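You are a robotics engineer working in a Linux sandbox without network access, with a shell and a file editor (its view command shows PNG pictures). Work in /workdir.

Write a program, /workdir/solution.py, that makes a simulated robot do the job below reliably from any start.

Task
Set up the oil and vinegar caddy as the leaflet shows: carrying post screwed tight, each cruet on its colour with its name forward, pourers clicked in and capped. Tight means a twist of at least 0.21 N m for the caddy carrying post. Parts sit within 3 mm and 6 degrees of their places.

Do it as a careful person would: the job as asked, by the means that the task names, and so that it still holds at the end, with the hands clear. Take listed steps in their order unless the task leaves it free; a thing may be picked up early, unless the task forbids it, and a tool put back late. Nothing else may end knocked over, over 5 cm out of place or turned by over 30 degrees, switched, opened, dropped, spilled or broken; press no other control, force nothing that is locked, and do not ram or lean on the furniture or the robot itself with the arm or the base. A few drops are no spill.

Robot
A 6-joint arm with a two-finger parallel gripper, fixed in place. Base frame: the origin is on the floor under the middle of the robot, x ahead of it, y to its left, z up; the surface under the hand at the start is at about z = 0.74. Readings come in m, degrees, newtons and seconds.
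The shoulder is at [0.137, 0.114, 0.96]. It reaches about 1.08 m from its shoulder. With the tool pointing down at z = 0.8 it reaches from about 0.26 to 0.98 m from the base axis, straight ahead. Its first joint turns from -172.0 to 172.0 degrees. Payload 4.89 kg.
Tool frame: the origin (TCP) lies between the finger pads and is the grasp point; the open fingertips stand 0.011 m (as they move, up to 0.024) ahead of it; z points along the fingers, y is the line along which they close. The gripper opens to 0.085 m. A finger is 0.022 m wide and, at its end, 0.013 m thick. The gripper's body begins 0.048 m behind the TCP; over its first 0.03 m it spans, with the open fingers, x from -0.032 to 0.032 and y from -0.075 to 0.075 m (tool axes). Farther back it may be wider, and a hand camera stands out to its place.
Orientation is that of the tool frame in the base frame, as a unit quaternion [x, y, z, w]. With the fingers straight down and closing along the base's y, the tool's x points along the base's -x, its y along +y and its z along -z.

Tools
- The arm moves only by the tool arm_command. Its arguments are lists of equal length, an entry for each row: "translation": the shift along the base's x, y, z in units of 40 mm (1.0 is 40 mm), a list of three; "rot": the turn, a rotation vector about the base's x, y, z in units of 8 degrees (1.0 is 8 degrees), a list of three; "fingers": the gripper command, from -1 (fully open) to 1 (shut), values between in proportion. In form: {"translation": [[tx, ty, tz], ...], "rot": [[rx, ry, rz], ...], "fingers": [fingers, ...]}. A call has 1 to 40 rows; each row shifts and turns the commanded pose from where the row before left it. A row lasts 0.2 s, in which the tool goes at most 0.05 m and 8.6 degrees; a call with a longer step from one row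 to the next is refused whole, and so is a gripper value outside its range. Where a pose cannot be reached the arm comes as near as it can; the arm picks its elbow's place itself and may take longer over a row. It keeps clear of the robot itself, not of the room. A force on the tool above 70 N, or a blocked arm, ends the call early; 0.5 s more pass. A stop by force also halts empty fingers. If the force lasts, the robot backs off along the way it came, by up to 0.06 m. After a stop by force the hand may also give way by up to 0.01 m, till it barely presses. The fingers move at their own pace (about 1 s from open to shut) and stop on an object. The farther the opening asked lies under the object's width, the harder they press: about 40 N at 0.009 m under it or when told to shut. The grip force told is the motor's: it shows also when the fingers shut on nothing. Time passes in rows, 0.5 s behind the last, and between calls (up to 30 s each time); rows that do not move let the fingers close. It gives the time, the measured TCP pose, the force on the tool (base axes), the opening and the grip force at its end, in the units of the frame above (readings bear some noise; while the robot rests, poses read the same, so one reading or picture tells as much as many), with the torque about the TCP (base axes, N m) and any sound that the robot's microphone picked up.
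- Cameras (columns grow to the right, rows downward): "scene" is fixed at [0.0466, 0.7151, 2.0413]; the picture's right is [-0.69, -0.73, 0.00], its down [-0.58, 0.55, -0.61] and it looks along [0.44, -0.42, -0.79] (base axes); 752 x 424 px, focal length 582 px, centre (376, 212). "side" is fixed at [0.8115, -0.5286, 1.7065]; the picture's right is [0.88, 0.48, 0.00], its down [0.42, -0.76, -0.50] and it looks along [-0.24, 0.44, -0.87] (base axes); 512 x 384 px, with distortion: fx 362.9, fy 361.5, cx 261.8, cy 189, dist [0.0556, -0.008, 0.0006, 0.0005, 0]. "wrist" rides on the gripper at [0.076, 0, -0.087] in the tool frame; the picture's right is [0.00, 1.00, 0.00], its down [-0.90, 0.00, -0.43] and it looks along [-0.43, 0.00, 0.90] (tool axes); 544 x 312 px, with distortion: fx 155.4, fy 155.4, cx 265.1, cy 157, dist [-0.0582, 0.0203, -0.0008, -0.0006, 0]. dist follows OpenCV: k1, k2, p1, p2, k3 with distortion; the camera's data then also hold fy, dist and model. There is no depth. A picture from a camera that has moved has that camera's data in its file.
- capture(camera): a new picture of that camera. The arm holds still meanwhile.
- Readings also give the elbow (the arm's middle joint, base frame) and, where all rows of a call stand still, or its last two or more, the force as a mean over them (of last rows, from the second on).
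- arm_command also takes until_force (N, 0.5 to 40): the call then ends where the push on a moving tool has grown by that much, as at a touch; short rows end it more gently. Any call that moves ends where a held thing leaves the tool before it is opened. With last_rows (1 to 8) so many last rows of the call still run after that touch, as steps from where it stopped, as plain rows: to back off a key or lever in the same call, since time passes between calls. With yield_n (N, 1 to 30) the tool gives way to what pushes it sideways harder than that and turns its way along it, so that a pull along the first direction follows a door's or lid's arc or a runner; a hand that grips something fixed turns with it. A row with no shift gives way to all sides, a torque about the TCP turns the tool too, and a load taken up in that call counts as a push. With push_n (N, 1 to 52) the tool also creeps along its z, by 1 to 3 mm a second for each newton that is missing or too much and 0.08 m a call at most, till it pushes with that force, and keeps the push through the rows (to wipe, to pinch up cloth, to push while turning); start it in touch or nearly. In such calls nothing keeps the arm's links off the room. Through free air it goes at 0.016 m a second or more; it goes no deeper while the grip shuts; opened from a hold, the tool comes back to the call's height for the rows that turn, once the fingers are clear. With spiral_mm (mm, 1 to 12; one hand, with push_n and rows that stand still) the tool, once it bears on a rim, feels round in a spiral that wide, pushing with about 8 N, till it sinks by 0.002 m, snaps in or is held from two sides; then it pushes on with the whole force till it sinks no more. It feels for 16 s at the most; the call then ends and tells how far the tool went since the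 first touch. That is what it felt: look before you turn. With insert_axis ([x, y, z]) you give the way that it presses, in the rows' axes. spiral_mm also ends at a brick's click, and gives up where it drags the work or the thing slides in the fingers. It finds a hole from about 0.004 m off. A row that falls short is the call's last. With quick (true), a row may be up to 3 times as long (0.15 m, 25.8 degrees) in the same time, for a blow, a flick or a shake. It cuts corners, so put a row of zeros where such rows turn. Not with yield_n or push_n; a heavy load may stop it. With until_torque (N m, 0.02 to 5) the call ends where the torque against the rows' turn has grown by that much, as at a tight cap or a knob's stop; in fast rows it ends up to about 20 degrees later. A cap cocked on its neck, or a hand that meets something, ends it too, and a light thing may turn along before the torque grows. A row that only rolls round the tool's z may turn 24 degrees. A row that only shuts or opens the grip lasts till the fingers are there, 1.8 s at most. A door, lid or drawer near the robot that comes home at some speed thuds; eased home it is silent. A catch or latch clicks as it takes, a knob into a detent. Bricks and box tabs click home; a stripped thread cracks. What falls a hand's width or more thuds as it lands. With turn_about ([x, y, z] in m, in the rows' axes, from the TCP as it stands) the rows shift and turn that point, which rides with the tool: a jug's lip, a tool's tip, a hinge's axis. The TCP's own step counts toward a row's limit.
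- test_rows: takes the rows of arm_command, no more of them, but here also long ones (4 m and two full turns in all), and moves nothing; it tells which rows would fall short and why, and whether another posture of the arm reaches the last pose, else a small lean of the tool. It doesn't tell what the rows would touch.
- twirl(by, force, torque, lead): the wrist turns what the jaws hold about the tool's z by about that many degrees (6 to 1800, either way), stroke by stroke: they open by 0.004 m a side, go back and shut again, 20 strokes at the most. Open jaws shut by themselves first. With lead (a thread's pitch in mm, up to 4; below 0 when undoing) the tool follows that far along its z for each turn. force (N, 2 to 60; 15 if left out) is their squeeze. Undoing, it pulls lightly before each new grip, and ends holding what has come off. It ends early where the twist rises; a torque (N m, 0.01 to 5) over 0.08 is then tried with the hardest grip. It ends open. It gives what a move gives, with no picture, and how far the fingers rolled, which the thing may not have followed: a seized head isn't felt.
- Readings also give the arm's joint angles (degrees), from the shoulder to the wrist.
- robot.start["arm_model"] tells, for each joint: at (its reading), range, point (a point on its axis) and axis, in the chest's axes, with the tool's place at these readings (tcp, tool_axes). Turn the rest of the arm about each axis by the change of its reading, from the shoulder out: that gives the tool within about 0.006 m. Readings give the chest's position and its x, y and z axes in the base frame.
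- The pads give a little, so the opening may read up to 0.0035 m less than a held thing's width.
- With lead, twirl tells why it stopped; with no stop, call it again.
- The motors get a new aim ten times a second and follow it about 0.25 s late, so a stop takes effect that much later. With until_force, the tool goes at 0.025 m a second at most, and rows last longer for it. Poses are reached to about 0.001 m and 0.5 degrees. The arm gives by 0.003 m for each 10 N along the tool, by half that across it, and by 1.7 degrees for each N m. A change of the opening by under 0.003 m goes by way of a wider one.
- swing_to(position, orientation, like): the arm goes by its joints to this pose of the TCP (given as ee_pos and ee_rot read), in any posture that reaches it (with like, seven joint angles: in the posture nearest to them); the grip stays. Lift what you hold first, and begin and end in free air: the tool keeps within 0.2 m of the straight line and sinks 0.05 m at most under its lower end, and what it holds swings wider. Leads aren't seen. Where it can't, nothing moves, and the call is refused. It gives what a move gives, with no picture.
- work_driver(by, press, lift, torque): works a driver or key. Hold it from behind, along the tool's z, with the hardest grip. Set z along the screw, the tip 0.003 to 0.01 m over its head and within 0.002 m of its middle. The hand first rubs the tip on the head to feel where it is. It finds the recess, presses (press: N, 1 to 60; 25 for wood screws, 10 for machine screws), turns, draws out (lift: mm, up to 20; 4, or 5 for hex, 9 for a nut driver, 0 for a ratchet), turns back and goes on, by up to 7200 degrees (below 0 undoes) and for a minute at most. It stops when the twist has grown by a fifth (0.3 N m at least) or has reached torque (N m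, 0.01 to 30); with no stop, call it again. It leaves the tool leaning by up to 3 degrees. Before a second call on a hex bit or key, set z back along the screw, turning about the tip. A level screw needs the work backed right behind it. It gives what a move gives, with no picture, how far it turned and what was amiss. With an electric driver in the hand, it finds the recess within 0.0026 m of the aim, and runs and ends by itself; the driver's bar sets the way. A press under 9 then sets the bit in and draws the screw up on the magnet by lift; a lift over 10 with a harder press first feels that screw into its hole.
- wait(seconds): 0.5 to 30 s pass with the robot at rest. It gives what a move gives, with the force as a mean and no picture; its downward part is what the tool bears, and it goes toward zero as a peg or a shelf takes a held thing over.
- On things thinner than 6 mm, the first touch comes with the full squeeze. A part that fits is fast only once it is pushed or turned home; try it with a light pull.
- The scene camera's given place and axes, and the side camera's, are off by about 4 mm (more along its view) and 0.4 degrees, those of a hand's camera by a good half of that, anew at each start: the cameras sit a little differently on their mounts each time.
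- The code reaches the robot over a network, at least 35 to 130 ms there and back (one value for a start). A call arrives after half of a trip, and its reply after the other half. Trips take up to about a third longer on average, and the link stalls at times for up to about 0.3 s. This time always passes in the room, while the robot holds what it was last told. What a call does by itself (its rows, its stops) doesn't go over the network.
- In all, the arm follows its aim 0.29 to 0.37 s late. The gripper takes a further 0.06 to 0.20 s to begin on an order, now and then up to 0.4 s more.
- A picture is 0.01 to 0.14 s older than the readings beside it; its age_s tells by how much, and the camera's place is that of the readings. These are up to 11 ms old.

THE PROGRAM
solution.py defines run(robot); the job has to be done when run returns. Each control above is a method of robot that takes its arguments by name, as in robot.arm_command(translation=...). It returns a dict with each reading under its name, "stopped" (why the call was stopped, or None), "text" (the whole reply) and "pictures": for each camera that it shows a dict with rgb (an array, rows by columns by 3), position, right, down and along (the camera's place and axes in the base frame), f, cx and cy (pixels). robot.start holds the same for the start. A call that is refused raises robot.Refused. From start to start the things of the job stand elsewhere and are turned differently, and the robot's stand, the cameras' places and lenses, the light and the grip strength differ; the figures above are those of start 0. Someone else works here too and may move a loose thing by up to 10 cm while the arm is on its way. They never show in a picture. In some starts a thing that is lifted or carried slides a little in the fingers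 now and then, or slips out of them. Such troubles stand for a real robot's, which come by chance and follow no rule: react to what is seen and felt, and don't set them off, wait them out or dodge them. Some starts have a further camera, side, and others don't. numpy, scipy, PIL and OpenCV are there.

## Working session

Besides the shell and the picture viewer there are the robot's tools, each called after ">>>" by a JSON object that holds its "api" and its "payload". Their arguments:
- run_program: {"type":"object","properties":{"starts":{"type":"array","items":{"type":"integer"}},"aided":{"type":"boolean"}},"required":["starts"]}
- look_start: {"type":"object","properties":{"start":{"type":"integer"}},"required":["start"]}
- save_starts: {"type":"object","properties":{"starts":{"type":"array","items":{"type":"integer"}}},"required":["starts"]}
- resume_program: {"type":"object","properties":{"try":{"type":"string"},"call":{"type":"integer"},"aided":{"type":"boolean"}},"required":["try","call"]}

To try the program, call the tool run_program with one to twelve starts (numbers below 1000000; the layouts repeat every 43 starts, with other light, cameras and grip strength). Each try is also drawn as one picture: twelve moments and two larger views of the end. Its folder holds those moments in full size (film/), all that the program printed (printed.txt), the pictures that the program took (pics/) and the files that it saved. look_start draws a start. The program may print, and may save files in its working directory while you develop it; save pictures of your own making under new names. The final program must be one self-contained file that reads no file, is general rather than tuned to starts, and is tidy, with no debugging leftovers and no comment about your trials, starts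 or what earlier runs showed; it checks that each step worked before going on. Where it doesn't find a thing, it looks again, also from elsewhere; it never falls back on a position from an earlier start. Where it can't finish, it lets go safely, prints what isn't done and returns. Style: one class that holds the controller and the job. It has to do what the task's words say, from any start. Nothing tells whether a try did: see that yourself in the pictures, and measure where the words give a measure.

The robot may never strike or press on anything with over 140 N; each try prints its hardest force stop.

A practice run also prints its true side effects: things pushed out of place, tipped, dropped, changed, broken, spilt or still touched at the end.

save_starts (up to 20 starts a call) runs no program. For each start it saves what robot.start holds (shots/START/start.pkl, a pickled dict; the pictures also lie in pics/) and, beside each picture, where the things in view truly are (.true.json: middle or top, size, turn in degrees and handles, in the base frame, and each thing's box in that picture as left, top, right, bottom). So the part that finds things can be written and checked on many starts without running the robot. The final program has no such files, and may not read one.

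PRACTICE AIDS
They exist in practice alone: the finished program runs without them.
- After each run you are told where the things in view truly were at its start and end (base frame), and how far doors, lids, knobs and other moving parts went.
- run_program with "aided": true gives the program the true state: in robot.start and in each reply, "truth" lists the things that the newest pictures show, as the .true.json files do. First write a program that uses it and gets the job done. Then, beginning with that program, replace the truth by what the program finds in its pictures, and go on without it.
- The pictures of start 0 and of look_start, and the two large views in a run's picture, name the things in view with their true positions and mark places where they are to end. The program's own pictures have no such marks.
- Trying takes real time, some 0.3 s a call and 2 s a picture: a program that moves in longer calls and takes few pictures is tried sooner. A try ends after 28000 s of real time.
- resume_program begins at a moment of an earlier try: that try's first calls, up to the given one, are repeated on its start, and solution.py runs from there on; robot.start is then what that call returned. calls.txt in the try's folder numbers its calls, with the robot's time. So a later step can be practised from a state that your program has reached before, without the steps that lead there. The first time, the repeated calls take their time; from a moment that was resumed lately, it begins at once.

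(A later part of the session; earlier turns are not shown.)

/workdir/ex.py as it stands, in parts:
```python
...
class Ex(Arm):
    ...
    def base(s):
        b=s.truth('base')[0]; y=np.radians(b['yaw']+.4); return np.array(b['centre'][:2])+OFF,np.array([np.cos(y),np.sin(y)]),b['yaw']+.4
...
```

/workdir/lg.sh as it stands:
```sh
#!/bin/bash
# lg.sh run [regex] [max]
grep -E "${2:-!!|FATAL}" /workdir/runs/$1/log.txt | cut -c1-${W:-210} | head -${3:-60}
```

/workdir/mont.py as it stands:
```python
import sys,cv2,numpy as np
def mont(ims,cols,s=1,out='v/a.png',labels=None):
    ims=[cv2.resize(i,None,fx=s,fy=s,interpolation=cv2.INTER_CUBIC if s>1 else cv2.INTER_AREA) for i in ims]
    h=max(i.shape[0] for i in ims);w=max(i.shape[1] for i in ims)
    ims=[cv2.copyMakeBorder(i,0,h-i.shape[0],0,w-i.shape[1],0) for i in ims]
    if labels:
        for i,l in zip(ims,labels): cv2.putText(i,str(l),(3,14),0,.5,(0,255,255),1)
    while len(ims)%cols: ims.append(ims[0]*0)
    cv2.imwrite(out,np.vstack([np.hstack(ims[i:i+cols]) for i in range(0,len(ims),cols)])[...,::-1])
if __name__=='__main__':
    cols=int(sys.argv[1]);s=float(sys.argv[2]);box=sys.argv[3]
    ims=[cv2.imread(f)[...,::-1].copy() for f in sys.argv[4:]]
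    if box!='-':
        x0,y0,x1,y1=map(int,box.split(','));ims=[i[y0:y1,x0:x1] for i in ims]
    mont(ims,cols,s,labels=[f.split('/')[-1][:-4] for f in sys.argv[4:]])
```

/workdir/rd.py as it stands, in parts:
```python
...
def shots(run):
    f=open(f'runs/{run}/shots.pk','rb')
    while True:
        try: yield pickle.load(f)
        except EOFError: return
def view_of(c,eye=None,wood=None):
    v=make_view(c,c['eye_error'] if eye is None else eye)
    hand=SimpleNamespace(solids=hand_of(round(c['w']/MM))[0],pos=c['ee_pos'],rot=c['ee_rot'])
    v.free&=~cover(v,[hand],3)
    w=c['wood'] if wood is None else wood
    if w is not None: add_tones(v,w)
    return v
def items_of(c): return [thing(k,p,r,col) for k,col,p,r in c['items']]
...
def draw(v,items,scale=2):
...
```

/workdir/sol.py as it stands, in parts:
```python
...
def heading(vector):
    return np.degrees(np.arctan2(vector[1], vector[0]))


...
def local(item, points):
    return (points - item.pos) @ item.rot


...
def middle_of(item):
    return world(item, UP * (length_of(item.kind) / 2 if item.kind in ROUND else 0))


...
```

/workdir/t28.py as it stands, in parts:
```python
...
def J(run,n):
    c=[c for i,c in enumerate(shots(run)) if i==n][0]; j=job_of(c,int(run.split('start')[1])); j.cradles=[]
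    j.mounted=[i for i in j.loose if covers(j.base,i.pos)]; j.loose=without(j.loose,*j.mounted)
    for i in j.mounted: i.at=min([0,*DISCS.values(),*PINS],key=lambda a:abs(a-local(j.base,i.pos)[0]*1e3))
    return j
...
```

```bash
cd /workdir; for s in 18 3 6 19; do echo "== $s"; grep -B2 -E "slipped" runs/023_start$s/log.txt | cut -c1-200; W=150 ./lg.sh 023_start$s 'DROP|roll_clear|make_room|END|!! (pick|put|check|set_in Runt.*(go|met|room))|inspect.* t[5-9][0-9] L|inspect.* t1[0-9][0-9] L' 45; done
```

```text
== 18
[171|64] pick pillar gap 8 tilt 38 w 18.1 F 32.7 inhand [10.9  0.  34.9]
[173|64]      .  {} [657.7  67.2 813.6] F [-0.7, -0.3, -0.5] w 0.0 stopped in row 4: the held thing left the tool
[173|64] !! stand_aside RuntimeError('the pillar slipped out of the fingers')  send
--
[522|147]    held cruet-red@[670.   34.7 966.5] t12 L0.00 S0.00 err[-1.  -0.3 10.5] t12 dyaw -4.0
[523|147]      .  {} [583.  -15.4 996.3] F [-0.7, -0.6, 0.1] w 0.0 heard: thud | stopped in row 13: the held thing left the tool
[523|147] !! set_in RuntimeError('the cruet slipped out of the fingers')  send
[80|33] DROP pillar@[605.3  76.5 908.4] t0 L0.00 S0.00 err[-191.7   31.5  148.4] t0
[163|63] inspect pillar@[647.9  65.1 749. ] t88 L0.36 S0.81 err[ 0.9  1.1 -0. ] t90
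[225|88] inspect pillar@[657.2  70.9 748.8] t89 L0.36 S0.88 err[ 1.2  0.9 -0.2] t90
[304|104] inspect post@[623.2 -86.3 753. ] t88 L0.46 S0.73 err[1.2 0.7 0. ] t87
[326|108] inspect post@[ 546.5 -257.9  753.3] t88 L0.49 S0.87 err[1.5 1.1 0.3] t87
[530|149] !! check_seat RuntimeError("the cruet doesn't sit in its place")  check_seat
[580|172] !! check_seat RuntimeError("the cruet doesn't sit in its place")  check_seat
[630|195] !! check_seat RuntimeError("the cruet doesn't sit in its place")  check_seat
[680|218] !! check_seat RuntimeError("the cruet doesn't sit in its place")  check_seat
[730|241] !! check_seat RuntimeError("the cruet doesn't sit in its place")  check_seat
[780|264] !! check_seat RuntimeError("the cruet doesn't sit in its place")  check_seat
[830|287] !! check_seat RuntimeError("the cruet doesn't sit in its place")  check_seat
[877|308] END green [-1.  -0.2] -0.1 yellow [-0.   0.9] -0.1 blue [ 1.  -0.3] -2.1 red [  34.  -270.9] 6.9
== 3
[80|33] DROP pillar@[ 570.  -183.3  907.9] t0 L0.00 S0.00 err[ 12.   29.7 147.9] t0
[163|63] inspect pillar@[ 599.  -187.8  749. ] t90 L0.71 S0.95 err[-0.  -0.8 -0. ] t90
[185|67] inspect pillar@[ 594.7 -417.3  748.7] t89 L0.65 S0.89 err[-0.3 -0.3 -0.3] t90
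[483|132] DROP pourer@[717.1  97.6 976.8] t12 L0.00 S0.00 err[ 88.1 370.6 212.8] t0
[538|156] inspect pourer@[692.7  19.2 761.3] t53 L0.52 S0.68 err[-1.3 -0.8  0.3] t47
[571|161] DROP pourer@[657.4  23.4 976.4] t8 L0.00 S0.00 err[ -37.6 -285.6  224.4] t90
[684|199] inspect pourer@[694.3 308.7 752.4] t91 L0.81 S0.68 err[-0.7 -0.3  0.4] t90
[714|206] inspect pourer@[850.1  27.7 752.7] t92 L0.82 S0.83 err[ 203.1   65.7 -141.3] t0
[736|210] inspect pourer@[769.1 213.3 752.6] t92 L0.80 S0.72 err[ 131.1   64.3 -141.4] t0
[775|217] DROP cap@[ 639.8 -155.6  983.3] t0 L0.00 S0.00 err[ 19.8  72.4 229.3] t0
[839|241] DROP cap@[ 636.  -163.6  984.3] t0 L0.00 S0.00 err[ 16.   64.4 230.3] t0
[903|265] DROP cap@[615.8 -44.6 980.9] t0 L0.00 S0.00 err[ 65.8 115.4 226.9] t0
[985|295] inspect cap@[ 642.3 -338.5  748.5] t86 L0.88 S0.90 err[-0.7 -0.5  0.5] t90
[1014|302] inspect cap@[ 742.7 -167.3  748.5] t91 L0.87 S0.90 err[-0.3 -0.3  0.5] t90
[1036|306] inspect cap@[ 593.6 -276.2  748.8] t86 L0.89 S0.92 err[-0.4 -0.2  0.8] t90
[1385|457] END green [-0.2 -1. ] 0.3 yellow [-1.1 -1.1] -0.7 blue [ 0.  -0.9] -1.7 red [-0.9  0. ] 0.3
== 6
[662|194] inspect pourer@[771.7 358.7 752.6] t89 L0.77 S0.74 err[0.7 0.7 0.6] t90
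[670|195] pick pourer gap 11 tilt 45 w 23.6 F 25.2 inhand [-13.3   0.   34. ]
[672|195] !! mount RuntimeError('the pourer slipped out of the fingers')  send
[80|33] DROP pillar@[ 610.6 -196.2  909.4] t0 L0.00 S0.00 err[ 11.6  32.8 149.4] t0
[163|63] inspect pillar@[ 604.8 -224.1  749. ] t82 L0.55 S0.81 err[-0.2  0.9  0. ] t90
[460|127] DROP pourer@[787.2  30.2 976. ] t8 L0.00 S0.00 err[199.2 137.2 212. ] t0
[526|152] DROP pourer@[ 590.  -106.3  974.9] t0 L0.00 S0.00 err[  2.    0.7 210.9] t0
[639|190] inspect pourer@[819.5  32.7 752.2] t95 L0.81 S0.82 err[1.5 0.7 0.2] t94
[662|194] inspect pourer@[771.7 358.7 752.6] t89 L0.77 S0.74 err[0.7 0.7 0.6] t90
[724|219] inspect pourer@[569.2 -71.1 753.6] t89 L0.81 S0.77 err[0.2 0.9 1.6] t90
[754|226] inspect pourer@[771.3 359.5 752.5] t92 L0.77 S0.83 err[0.3 0.5 0.5] t90
[799|233] DROP cap@[733.7 126.6 981.7] t0 L0.00 S0.00 err[-133.3  121.6  227.7] t0
[863|257] DROP cap@[ 582.7 -150.3  982. ] t0 L0.00 S0.00 err[  0.7   0.7 228. ] t0
[927|281] DROP cap@[752.5  62.2 982.4] t0 L0.00 S0.00 err[ 24.5 -41.8 234.4] t90
[1036|317] inspect cap@[609.7 -89.7 748.3] t84 L0.89 S0.91 err[0.7 0.3 0.3] t90
[1043|317] roll_clear cap@[597.8 -84.4 748.3] t84 L0.89 S0.91 err[-11.2   5.6   0.3] t90
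[1043|317] make_room 
[1049|320] inspect cap@[603.5 -86.8 749.2] t78 L0.90 S0.91 err[0.5 0.2 1.2] t90
[1072|324] inspect cap@[ 594.7 -238.2  748.2] t90 L0.91 S1.00 err[0.7 0.8 0.2] t90
[1145|351] inspect cap@[728.7 106.  750.7] t97 L0.42 S0.56 err[0.7 2.  2.7] t90
[1152|351] roll_clear cap@[730.3 114.8 750.7] t97 L0.42 S0.56 err[ 2.3 10.8  2.7] t90
[1152|351] make_room 
[1158|354] inspect cap@[726.6 113.5 747.4] t86 L0.74 S0.70 err[ 0.6  0.5 -0.6] t90
[1165|354] roll_clear cap@[726.7  96.5 747.4] t86 L0.74 S0.70 err[  0.7 -16.5  -0.6] t90
[1165|354] make_room 
[1171|357] inspect cap@[726.1  94.7 747.1] t79 L0.74 S0.67 err[ 1.1  0.7 -0.9] t90
[1178|357] roll_clear cap@[726.6  77.7 747.1] t79 L0.74 S0.67 err[  1.6 -16.3  -0.9] t90
[1178|357] make_room 
[1184|360] inspect cap@[725.9  86.  747.6] t93 L0.73 S0.65 err[ 0.9  1.  -0.4] t90
[1191|360] roll_clear cap@[725.6  69.  747.6] t93 L0.73 S0.65 err[  0.6 -16.   -0.4] t90
[1191|360] make_room 
[1197|363] inspect cap@[725.7  70.8 748.1] t102 L0.73 S0.75 err[1.7 0.8 0.1] t90
[1204|363] roll_clear cap@[727.   87.8 748.1] t102 L0.73 S0.75 err[ 3.  17.8  0.1] t90
[1204|363] make_room 
[1210|366] inspect cap@[726.3  74.1 747.1] t79 L0.75 S0.69 err[ 1.3  0.1 -0.9] t90
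[1217|366] roll_clear cap@[726.9  57.1 747.1] t79 L0.75 S0.69 err[  1.9 -16.9  -0.9] t90
[1217|366] make_room 
[1223|369] inspect cap@[725.6  70.1 747.4] t80 L0.74 S0.66 err[ 0.6  1.1 -0.6] t90
[1230|369] roll_clear cap@[726.   53.1 747.4] t80 L0.74 S0.66 err[  1.  -15.9  -0.6] t90
[1230|369] make_room 
[1236|372] inspect cap@[724.9  53.  747.7] t92 L0.74 S0.68 err[ 0.9  1.  -0.3] t90
[1243|372] roll_clear cap@[724.4  36.  747.7] t92 L0.74 S0.68 err[  0.4 -16.   -0.3] t90
[1243|372] make_room 
[1249|375] inspect cap@[724.7  30.9 747.4] t77 L0.72 S0.72 err[ 0.7 -0.1 -0.6] t90
[1256|375] roll_clear cap@[724.9  13.9 747.4] t77 L0.72 S0.72 err[  0.9 -17.1  -0.6] t90
[1256|375] make_room 
[1262|378] inspect cap@[724.3  24.2 747.7] t99 L0.73 S0.66 err[ 0.3  1.2 -0.3] t90
[1269|378] roll_clear cap@[725.4  41.2 747.7] t99 L0.73 S0.66 err[ 1.4 18.2 -0.3] t90
== 19
[71|33] inspect post@[751.2 -69.9 765.3] t102 L0.48 S0.76 err[ 1.2 -0.9  0.3] t102
[102|37] DROP pillar@[549.3 -20.8 908.6] t0 L0.00 S0.00 err[ 23.3  35.2 148.6] t0
[186|67] inspect pillar@[517.2  -5.3 748.5] t90 L0.50 S0.87 err[ 1.2 -0.3 -0.5] t90
[264|83] inspect post@[715.7 288.8 752.6] t87 L0.70 S0.82 err[ 0.7 -0.2 -0.4] t87
[286|87] inspect post@[754.6 354.3 752.2] t87 L0.64 S0.85 err[ 0.6 -0.7 -0.8] t87
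[550|140] DROP pourer@[ 808.8 -173.1  975.2] t4 L0.00 S0.00 err[-77.2 183.9 211.2] t0
[616|165] DROP pourer@[739.5 -65.5 977. ] t7 L0.00 S0.00 err[-67.5 108.5 213. ] t0
[758|210] inspect pourer@[798.3 -35.5 755.4] t65 L0.71 S0.69 err[ 1.3 -0.5  0.4] t69
[780|214] inspect pourer@[792.8 353.3 754.7] t71 L0.81 S0.81 err[ 0.8 -0.7 -0.3] t69
[819|221] DROP cap@[ 835.5 -183.3  982. ] t0 L0.00 S0.00 err[ 53.5  26.7 228. ] t0
[883|245] DROP cap@[ 617.5 -146.3  980.8] t0 L0.00 S0.00 err[-164.5   63.7  226.8] t0
[947|269] DROP cap@[712.5 -25.7 983.2] t0 L0.00 S0.00 err[101.5 125.3 229.2] t0
[1056|305] inspect cap@[710.3  56.1 748.4] t89 L0.91 S0.98 err[ 1.3 -0.9  0.4] t89
[1078|309] inspect cap@[719.9 353.  748.4] t85 L0.91 S0.93 err[ 0.9 -1.   0.4] t90
[1081|310] !! pick RuntimeError("the cap isn't where it was")  pick
[1134|334] inspect cap@[1003.1 -355.5  749.1] t82 L0.89 S0.97 err[ 0.1 -0.5  1.1] t90
[1157|338] inspect cap@[ 828.9 -278.2  749.3] t71 L0.77 S0.79 err[ 1.9 -1.2  1.3] t89
[1181|342] inspect cap@[ 549.2 -275.8  748.9] t97 L0.90 S0.94 err[ 1.2 -0.8  0.9] t90
[1210|349] inspect cap@[676.7 433.  749.8] t79 L0.89 S0.89 err[ 0.7 -1.   1.8] t90
[1287|373] END green [-0.   0.3] 0.2 yellow [ 0.1 -1.1] 0.2 blue [-0.7 -0.9] 0.2 red [-0.5 -0.3] -0.8
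```

```bash
cd /workdir && W=220 ./lg.sh 023_start18 '^\[(51[0-9]|52[0-4]|16[0-9]|17[0-3])\|' 30; grep -E "^ *(51[4-9]|52[0-4])[ :.]" runs/023_start18/calls.txt | cut -c1-200; grep -h "held " runs/02[0-3]_start*/log.txt | python3 -c "
import sys,re
import numpy as np
for l in sys.stdin:
    m=re.search(r'held (\S+)@.* t(\d+) L.*err\[(.*)\] t(\d+)',l)
    if not m: continue
    e=np.array(m.group(3).split(),float)
    if 3<np.linalg.norm(e)<40 or (np.linalg.norm(e)<40 and abs(int(m.group(2))-int(m.group(4)))>3): print(l.strip()[:130])
"; grep -c "held " runs/02[0-3]_start*/log.txt | tr '\n' ' '
```

```text
[163|63] inspect pillar@[647.9  65.1 749. ] t88 L0.36 S0.81 err[ 0.9  1.1 -0. ] t90
[171|64] pick pillar gap 8 tilt 38 w 18.1 F 32.7 inhand [10.9  0.  34.9]
[173|64]      .  {} [657.7  67.2 813.6] F [-0.7, -0.3, -0.5] w 0.0 stopped in row 4: the held thing left the tool
[173|64] !! stand_aside RuntimeError('the pillar slipped out of the fingers')  send
[510|145] inspect cruet-red@[829.4 380.5 800.5] t0 L0.77 S0.92 err[ 0.4  0.5 -0.5] t0 dyaw 62.0
[510|145] find_name True cruet-red@[829.4 380.5 800.5] t0 L0.77 S0.92 err[ 0.4  0.5 -0.5] t0 dyaw 0.2
[518|146] pick cruet gap 12 tilt 0 w 24.6 F 32.7 inhand [  0.5   0.  128.7]
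[522|147]    held cruet-red@[670.   34.7 966.5] t12 L0.00 S0.00 err[-1.  -0.3 10.5] t12 dyaw -4.0
[523|147]      .  {} [583.  -15.4 996.3] F [-0.7, -0.6, 0.1] w 0.0 heard: thud | stopped in row 13: the held thing left the tool
[523|147] !! set_in RuntimeError('the cruet slipped out of the fingers')  send
[524|147]      .  {} [582.6 -15.3 997.3] F [-0.5, 0.3, 0.2] w 0.0138 heard: thud
514 1244.5 s arm_command
515 1246.1 s arm_command
516 1250.0 s arm_command
517 1251.4 s arm_command
518 1252.6 s arm_command
519 1254.3 s arm_command
520 1255.7 s arm_command
521 1261.6 s arm_command
522 1261.7 s capture
523 1265.6 s arm_command
524 1266.9 s arm_command
[527|137]    held pourer@[835.8  65.  971. ] t59 L0.00 S0.00 err[ 0.8 -0.  -0. ] t64
[607|164]    held pourer@[699.4 -43.7 975.2] t38 L0.00 S0.00 err[1.4 0.3 1.2] t44
[441|125]    held cruet-red@[731.4 148.  968.1] t12 L0.00 S0.00 err[ 1.4 -0.   3.1] t10 dyaw -2.7
[611|175]    held pourer@[726.8 189.1 977.2] t12 L0.00 S0.00 err[0.8 0.1 4.2] t11
[510|134]    held pourer@[685.8 -39.2 973.1] t59 L0.00 S0.00 err[ 0.8 -0.2  1.1] t64
[673|197]    held pourer@[735.7 258.4 975.9] t12 L0.00 S0.00 err[0.7 0.4 3.9] t12
[266|70]    held cruet-green@[706.7 106.2 967.7] t12 L0.00 S0.00 err[3.7 0.2 0.7] t8 dyaw -0.9
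[745|211]    held pourer@[698.3 -43.4 976.6] t38 L0.00 S0.00 err[ 1.3 -0.4 -0.4] t44
[517|131]    held pourer@[796.9  95.8 976.4] t44 L0.00 S0.00 err[ 0.9 -0.2  0.4] t40
[522|147]    held cruet-red@[670.   34.7 966.5] t12 L0.00 S0.00 err[-1.  -0.3 10.5] t12 dyaw -4.0
[1222|351]    held cap@[669.8 -22.1 976.8] t44 L0.00 S0.00 err[-2.2 -0.1  0.8] t52
[696|201]    held pourer@[719.4 -14.1 976.2] t60 L0.00 S0.00 err[-0.6 -0.1  1.2] t64
[1048|308]    held cap@[700.3 -15.1 976.6] t48 L0.00 S0.00 err[ 0.3 -0.1  0.6] t52
runs/020_start16/log.txt:15 runs/020_start23/log.txt:19 runs/020_start26/log.txt:18 runs/020_start29/log.txt:3 runs/020_start30/log.txt:19 runs/020_start5/log.txt:18 runs/021_start22/log.txt:16 runs/021_start29/log.txt:16 runs/021_start31/log.txt:16 runs/021_start5/log.txt:16 runs/021_start7/log.txt:16 runs/021_start9/log.txt:16 runs/022_start1/log.txt:16 runs/022_start16/log.txt:16 runs/022_start18/log.txt:3 runs/022_start2/log.txt:17 runs/022_start23/log.txt:17 runs/022_start30/log.txt:16 runs/022_start4/log.txt:16 runs/022_start5/log.txt:16 runs/023_start18/log.txt:10 runs/023_start19/log.txt:16 runs/023_start3/log.txt:15 runs/023_start6/log.txt:16 
```

```bash
cd /workdir && W=170 ./lg.sh 023_start6 '^\[(12[7-9][0-9]|13[0-9][0-9]|14[0-3][0-9])\|' 60 | grep -v make_room | grep -v '  \.  ' | head -30
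cat > t48.py <<'EOF'
from t28 import *
from mont import mont
S=list(shots('023_start6'))
ims=[]
for n in (348,349,375,376):
    c=S[n]; v=view_of(c); ims.append(draw(v,items_of(S[n+3]),2))
mont(ims,2,.8)
j=J('023_start6',378); p=[i for i in j.loose if i.kind=='cap'][0]; print(local(j.base,middle_of(p))*1e3,heading(p.rot[:,2])-heading(j.base.rot[:,0]))
EOF
python3 t48.py
```

```text
[1275|381] inspect cap@[724.8  28.7 747. ] t94 L0.73 S0.74 err[ 0.8  0.7 -1. ] t90
[1275|381] stand_aside cap False
[1282|381] roll_clear cap@[724.7  11.7 747. ] t94 L0.73 S0.74 err[  0.7 -16.3  -1. ] t90
[1288|384] inspect cap@[723.7   7.9 747.7] t89 L0.71 S0.79 err[ 0.7  0.9 -0.3] t90
[1288|384] stand_aside cap False
[1295|384] roll_clear cap@[722.9  -9.1 747.7] t89 L0.71 S0.79 err[ -0.1 -16.1  -0.3] t90
[1295|384] !! mount RuntimeError("the cap can't be gripped")  fetch
[1341|405] survey 1 loose, fixtures ['wall', 'leaflet', 'holder'] cpu 620
[1345|407] inspect cap@[722.8 -14.1 749.6] t101 L0.37 S0.90 err[0.8 0.9 1.6] t90
[1345|407] stand_aside cap False
[1351|407] roll_clear cap@[722.8 -14.1 749.6] t101 L0.37 S0.90 err[0.8 0.9 1.6] t90
[1357|410] inspect cap@[723.1 -14.  747.7] t97 L0.72 S0.87 err[ 1.1  1.  -0.3] t90
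[1357|410] stand_aside cap False
[1364|410] roll_clear cap@[724.1   3.  747.7] t97 L0.72 S0.87 err[ 2.1 18.  -0.3] t90
[1370|413] inspect cap@[723.7  -8.6 748.2] t102 L0.72 S0.84 err[0.7 0.4 0.2] t90
[1370|413] stand_aside cap False
[1377|413] roll_clear cap@[722.8 -25.5 748.2] t102 L0.72 S0.84 err[ -0.2 -16.5   0.2] t90
[1383|416] inspect cap@[722.7 -31.1 747. ] t86 L0.71 S0.80 err[ 0.7  0.9 -1. ] t90
[1383|416] stand_aside cap False
[1390|416] roll_clear cap@[722.4 -48.1 747. ] t86 L0.71 S0.80 err[  0.4 -16.1  -1. ] t90
[1396|419] inspect cap@[722.  -51.6 747.8] t98 L0.73 S0.78 err[ 1.   0.4 -0.2] t90
[1396|419] stand_aside cap False
[1403|419] roll_clear cap@[725.3 -55.3 747.8] t98 L0.73 S0.78 err[ 4.3 -3.3 -0.2] t90
[1409|422] inspect cap@[725.1 -52.5 747.7] t77 L0.76 S0.79 err[ 1.1  0.5 -0.3] t90
[1409|422] stand_aside cap False
[1416|422] roll_clear cap@[728.5 -56.1 747.7] t77 L0.76 S0.79 err[ 4.5 -3.1 -0.3] t90
[1422|425] inspect cap@[727.8 -54.3 747.6] t92 L0.76 S0.94 err[ 0.8  0.7 -0.4] t90
[1422|425] stand_aside cap False
[1429|425] roll_clear cap@[736.  -64.5 747.6] t92 L0.76 S0.94 err[ 9.  -9.5 -0.4] t90
[1435|428] inspect cap@[731.  -61.6 747.4] t84 L0.82 S0.92 err[ 1.   0.4 -0.6] t90
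[ 6.69 50.54  8.07] -2.4550536868994755
```

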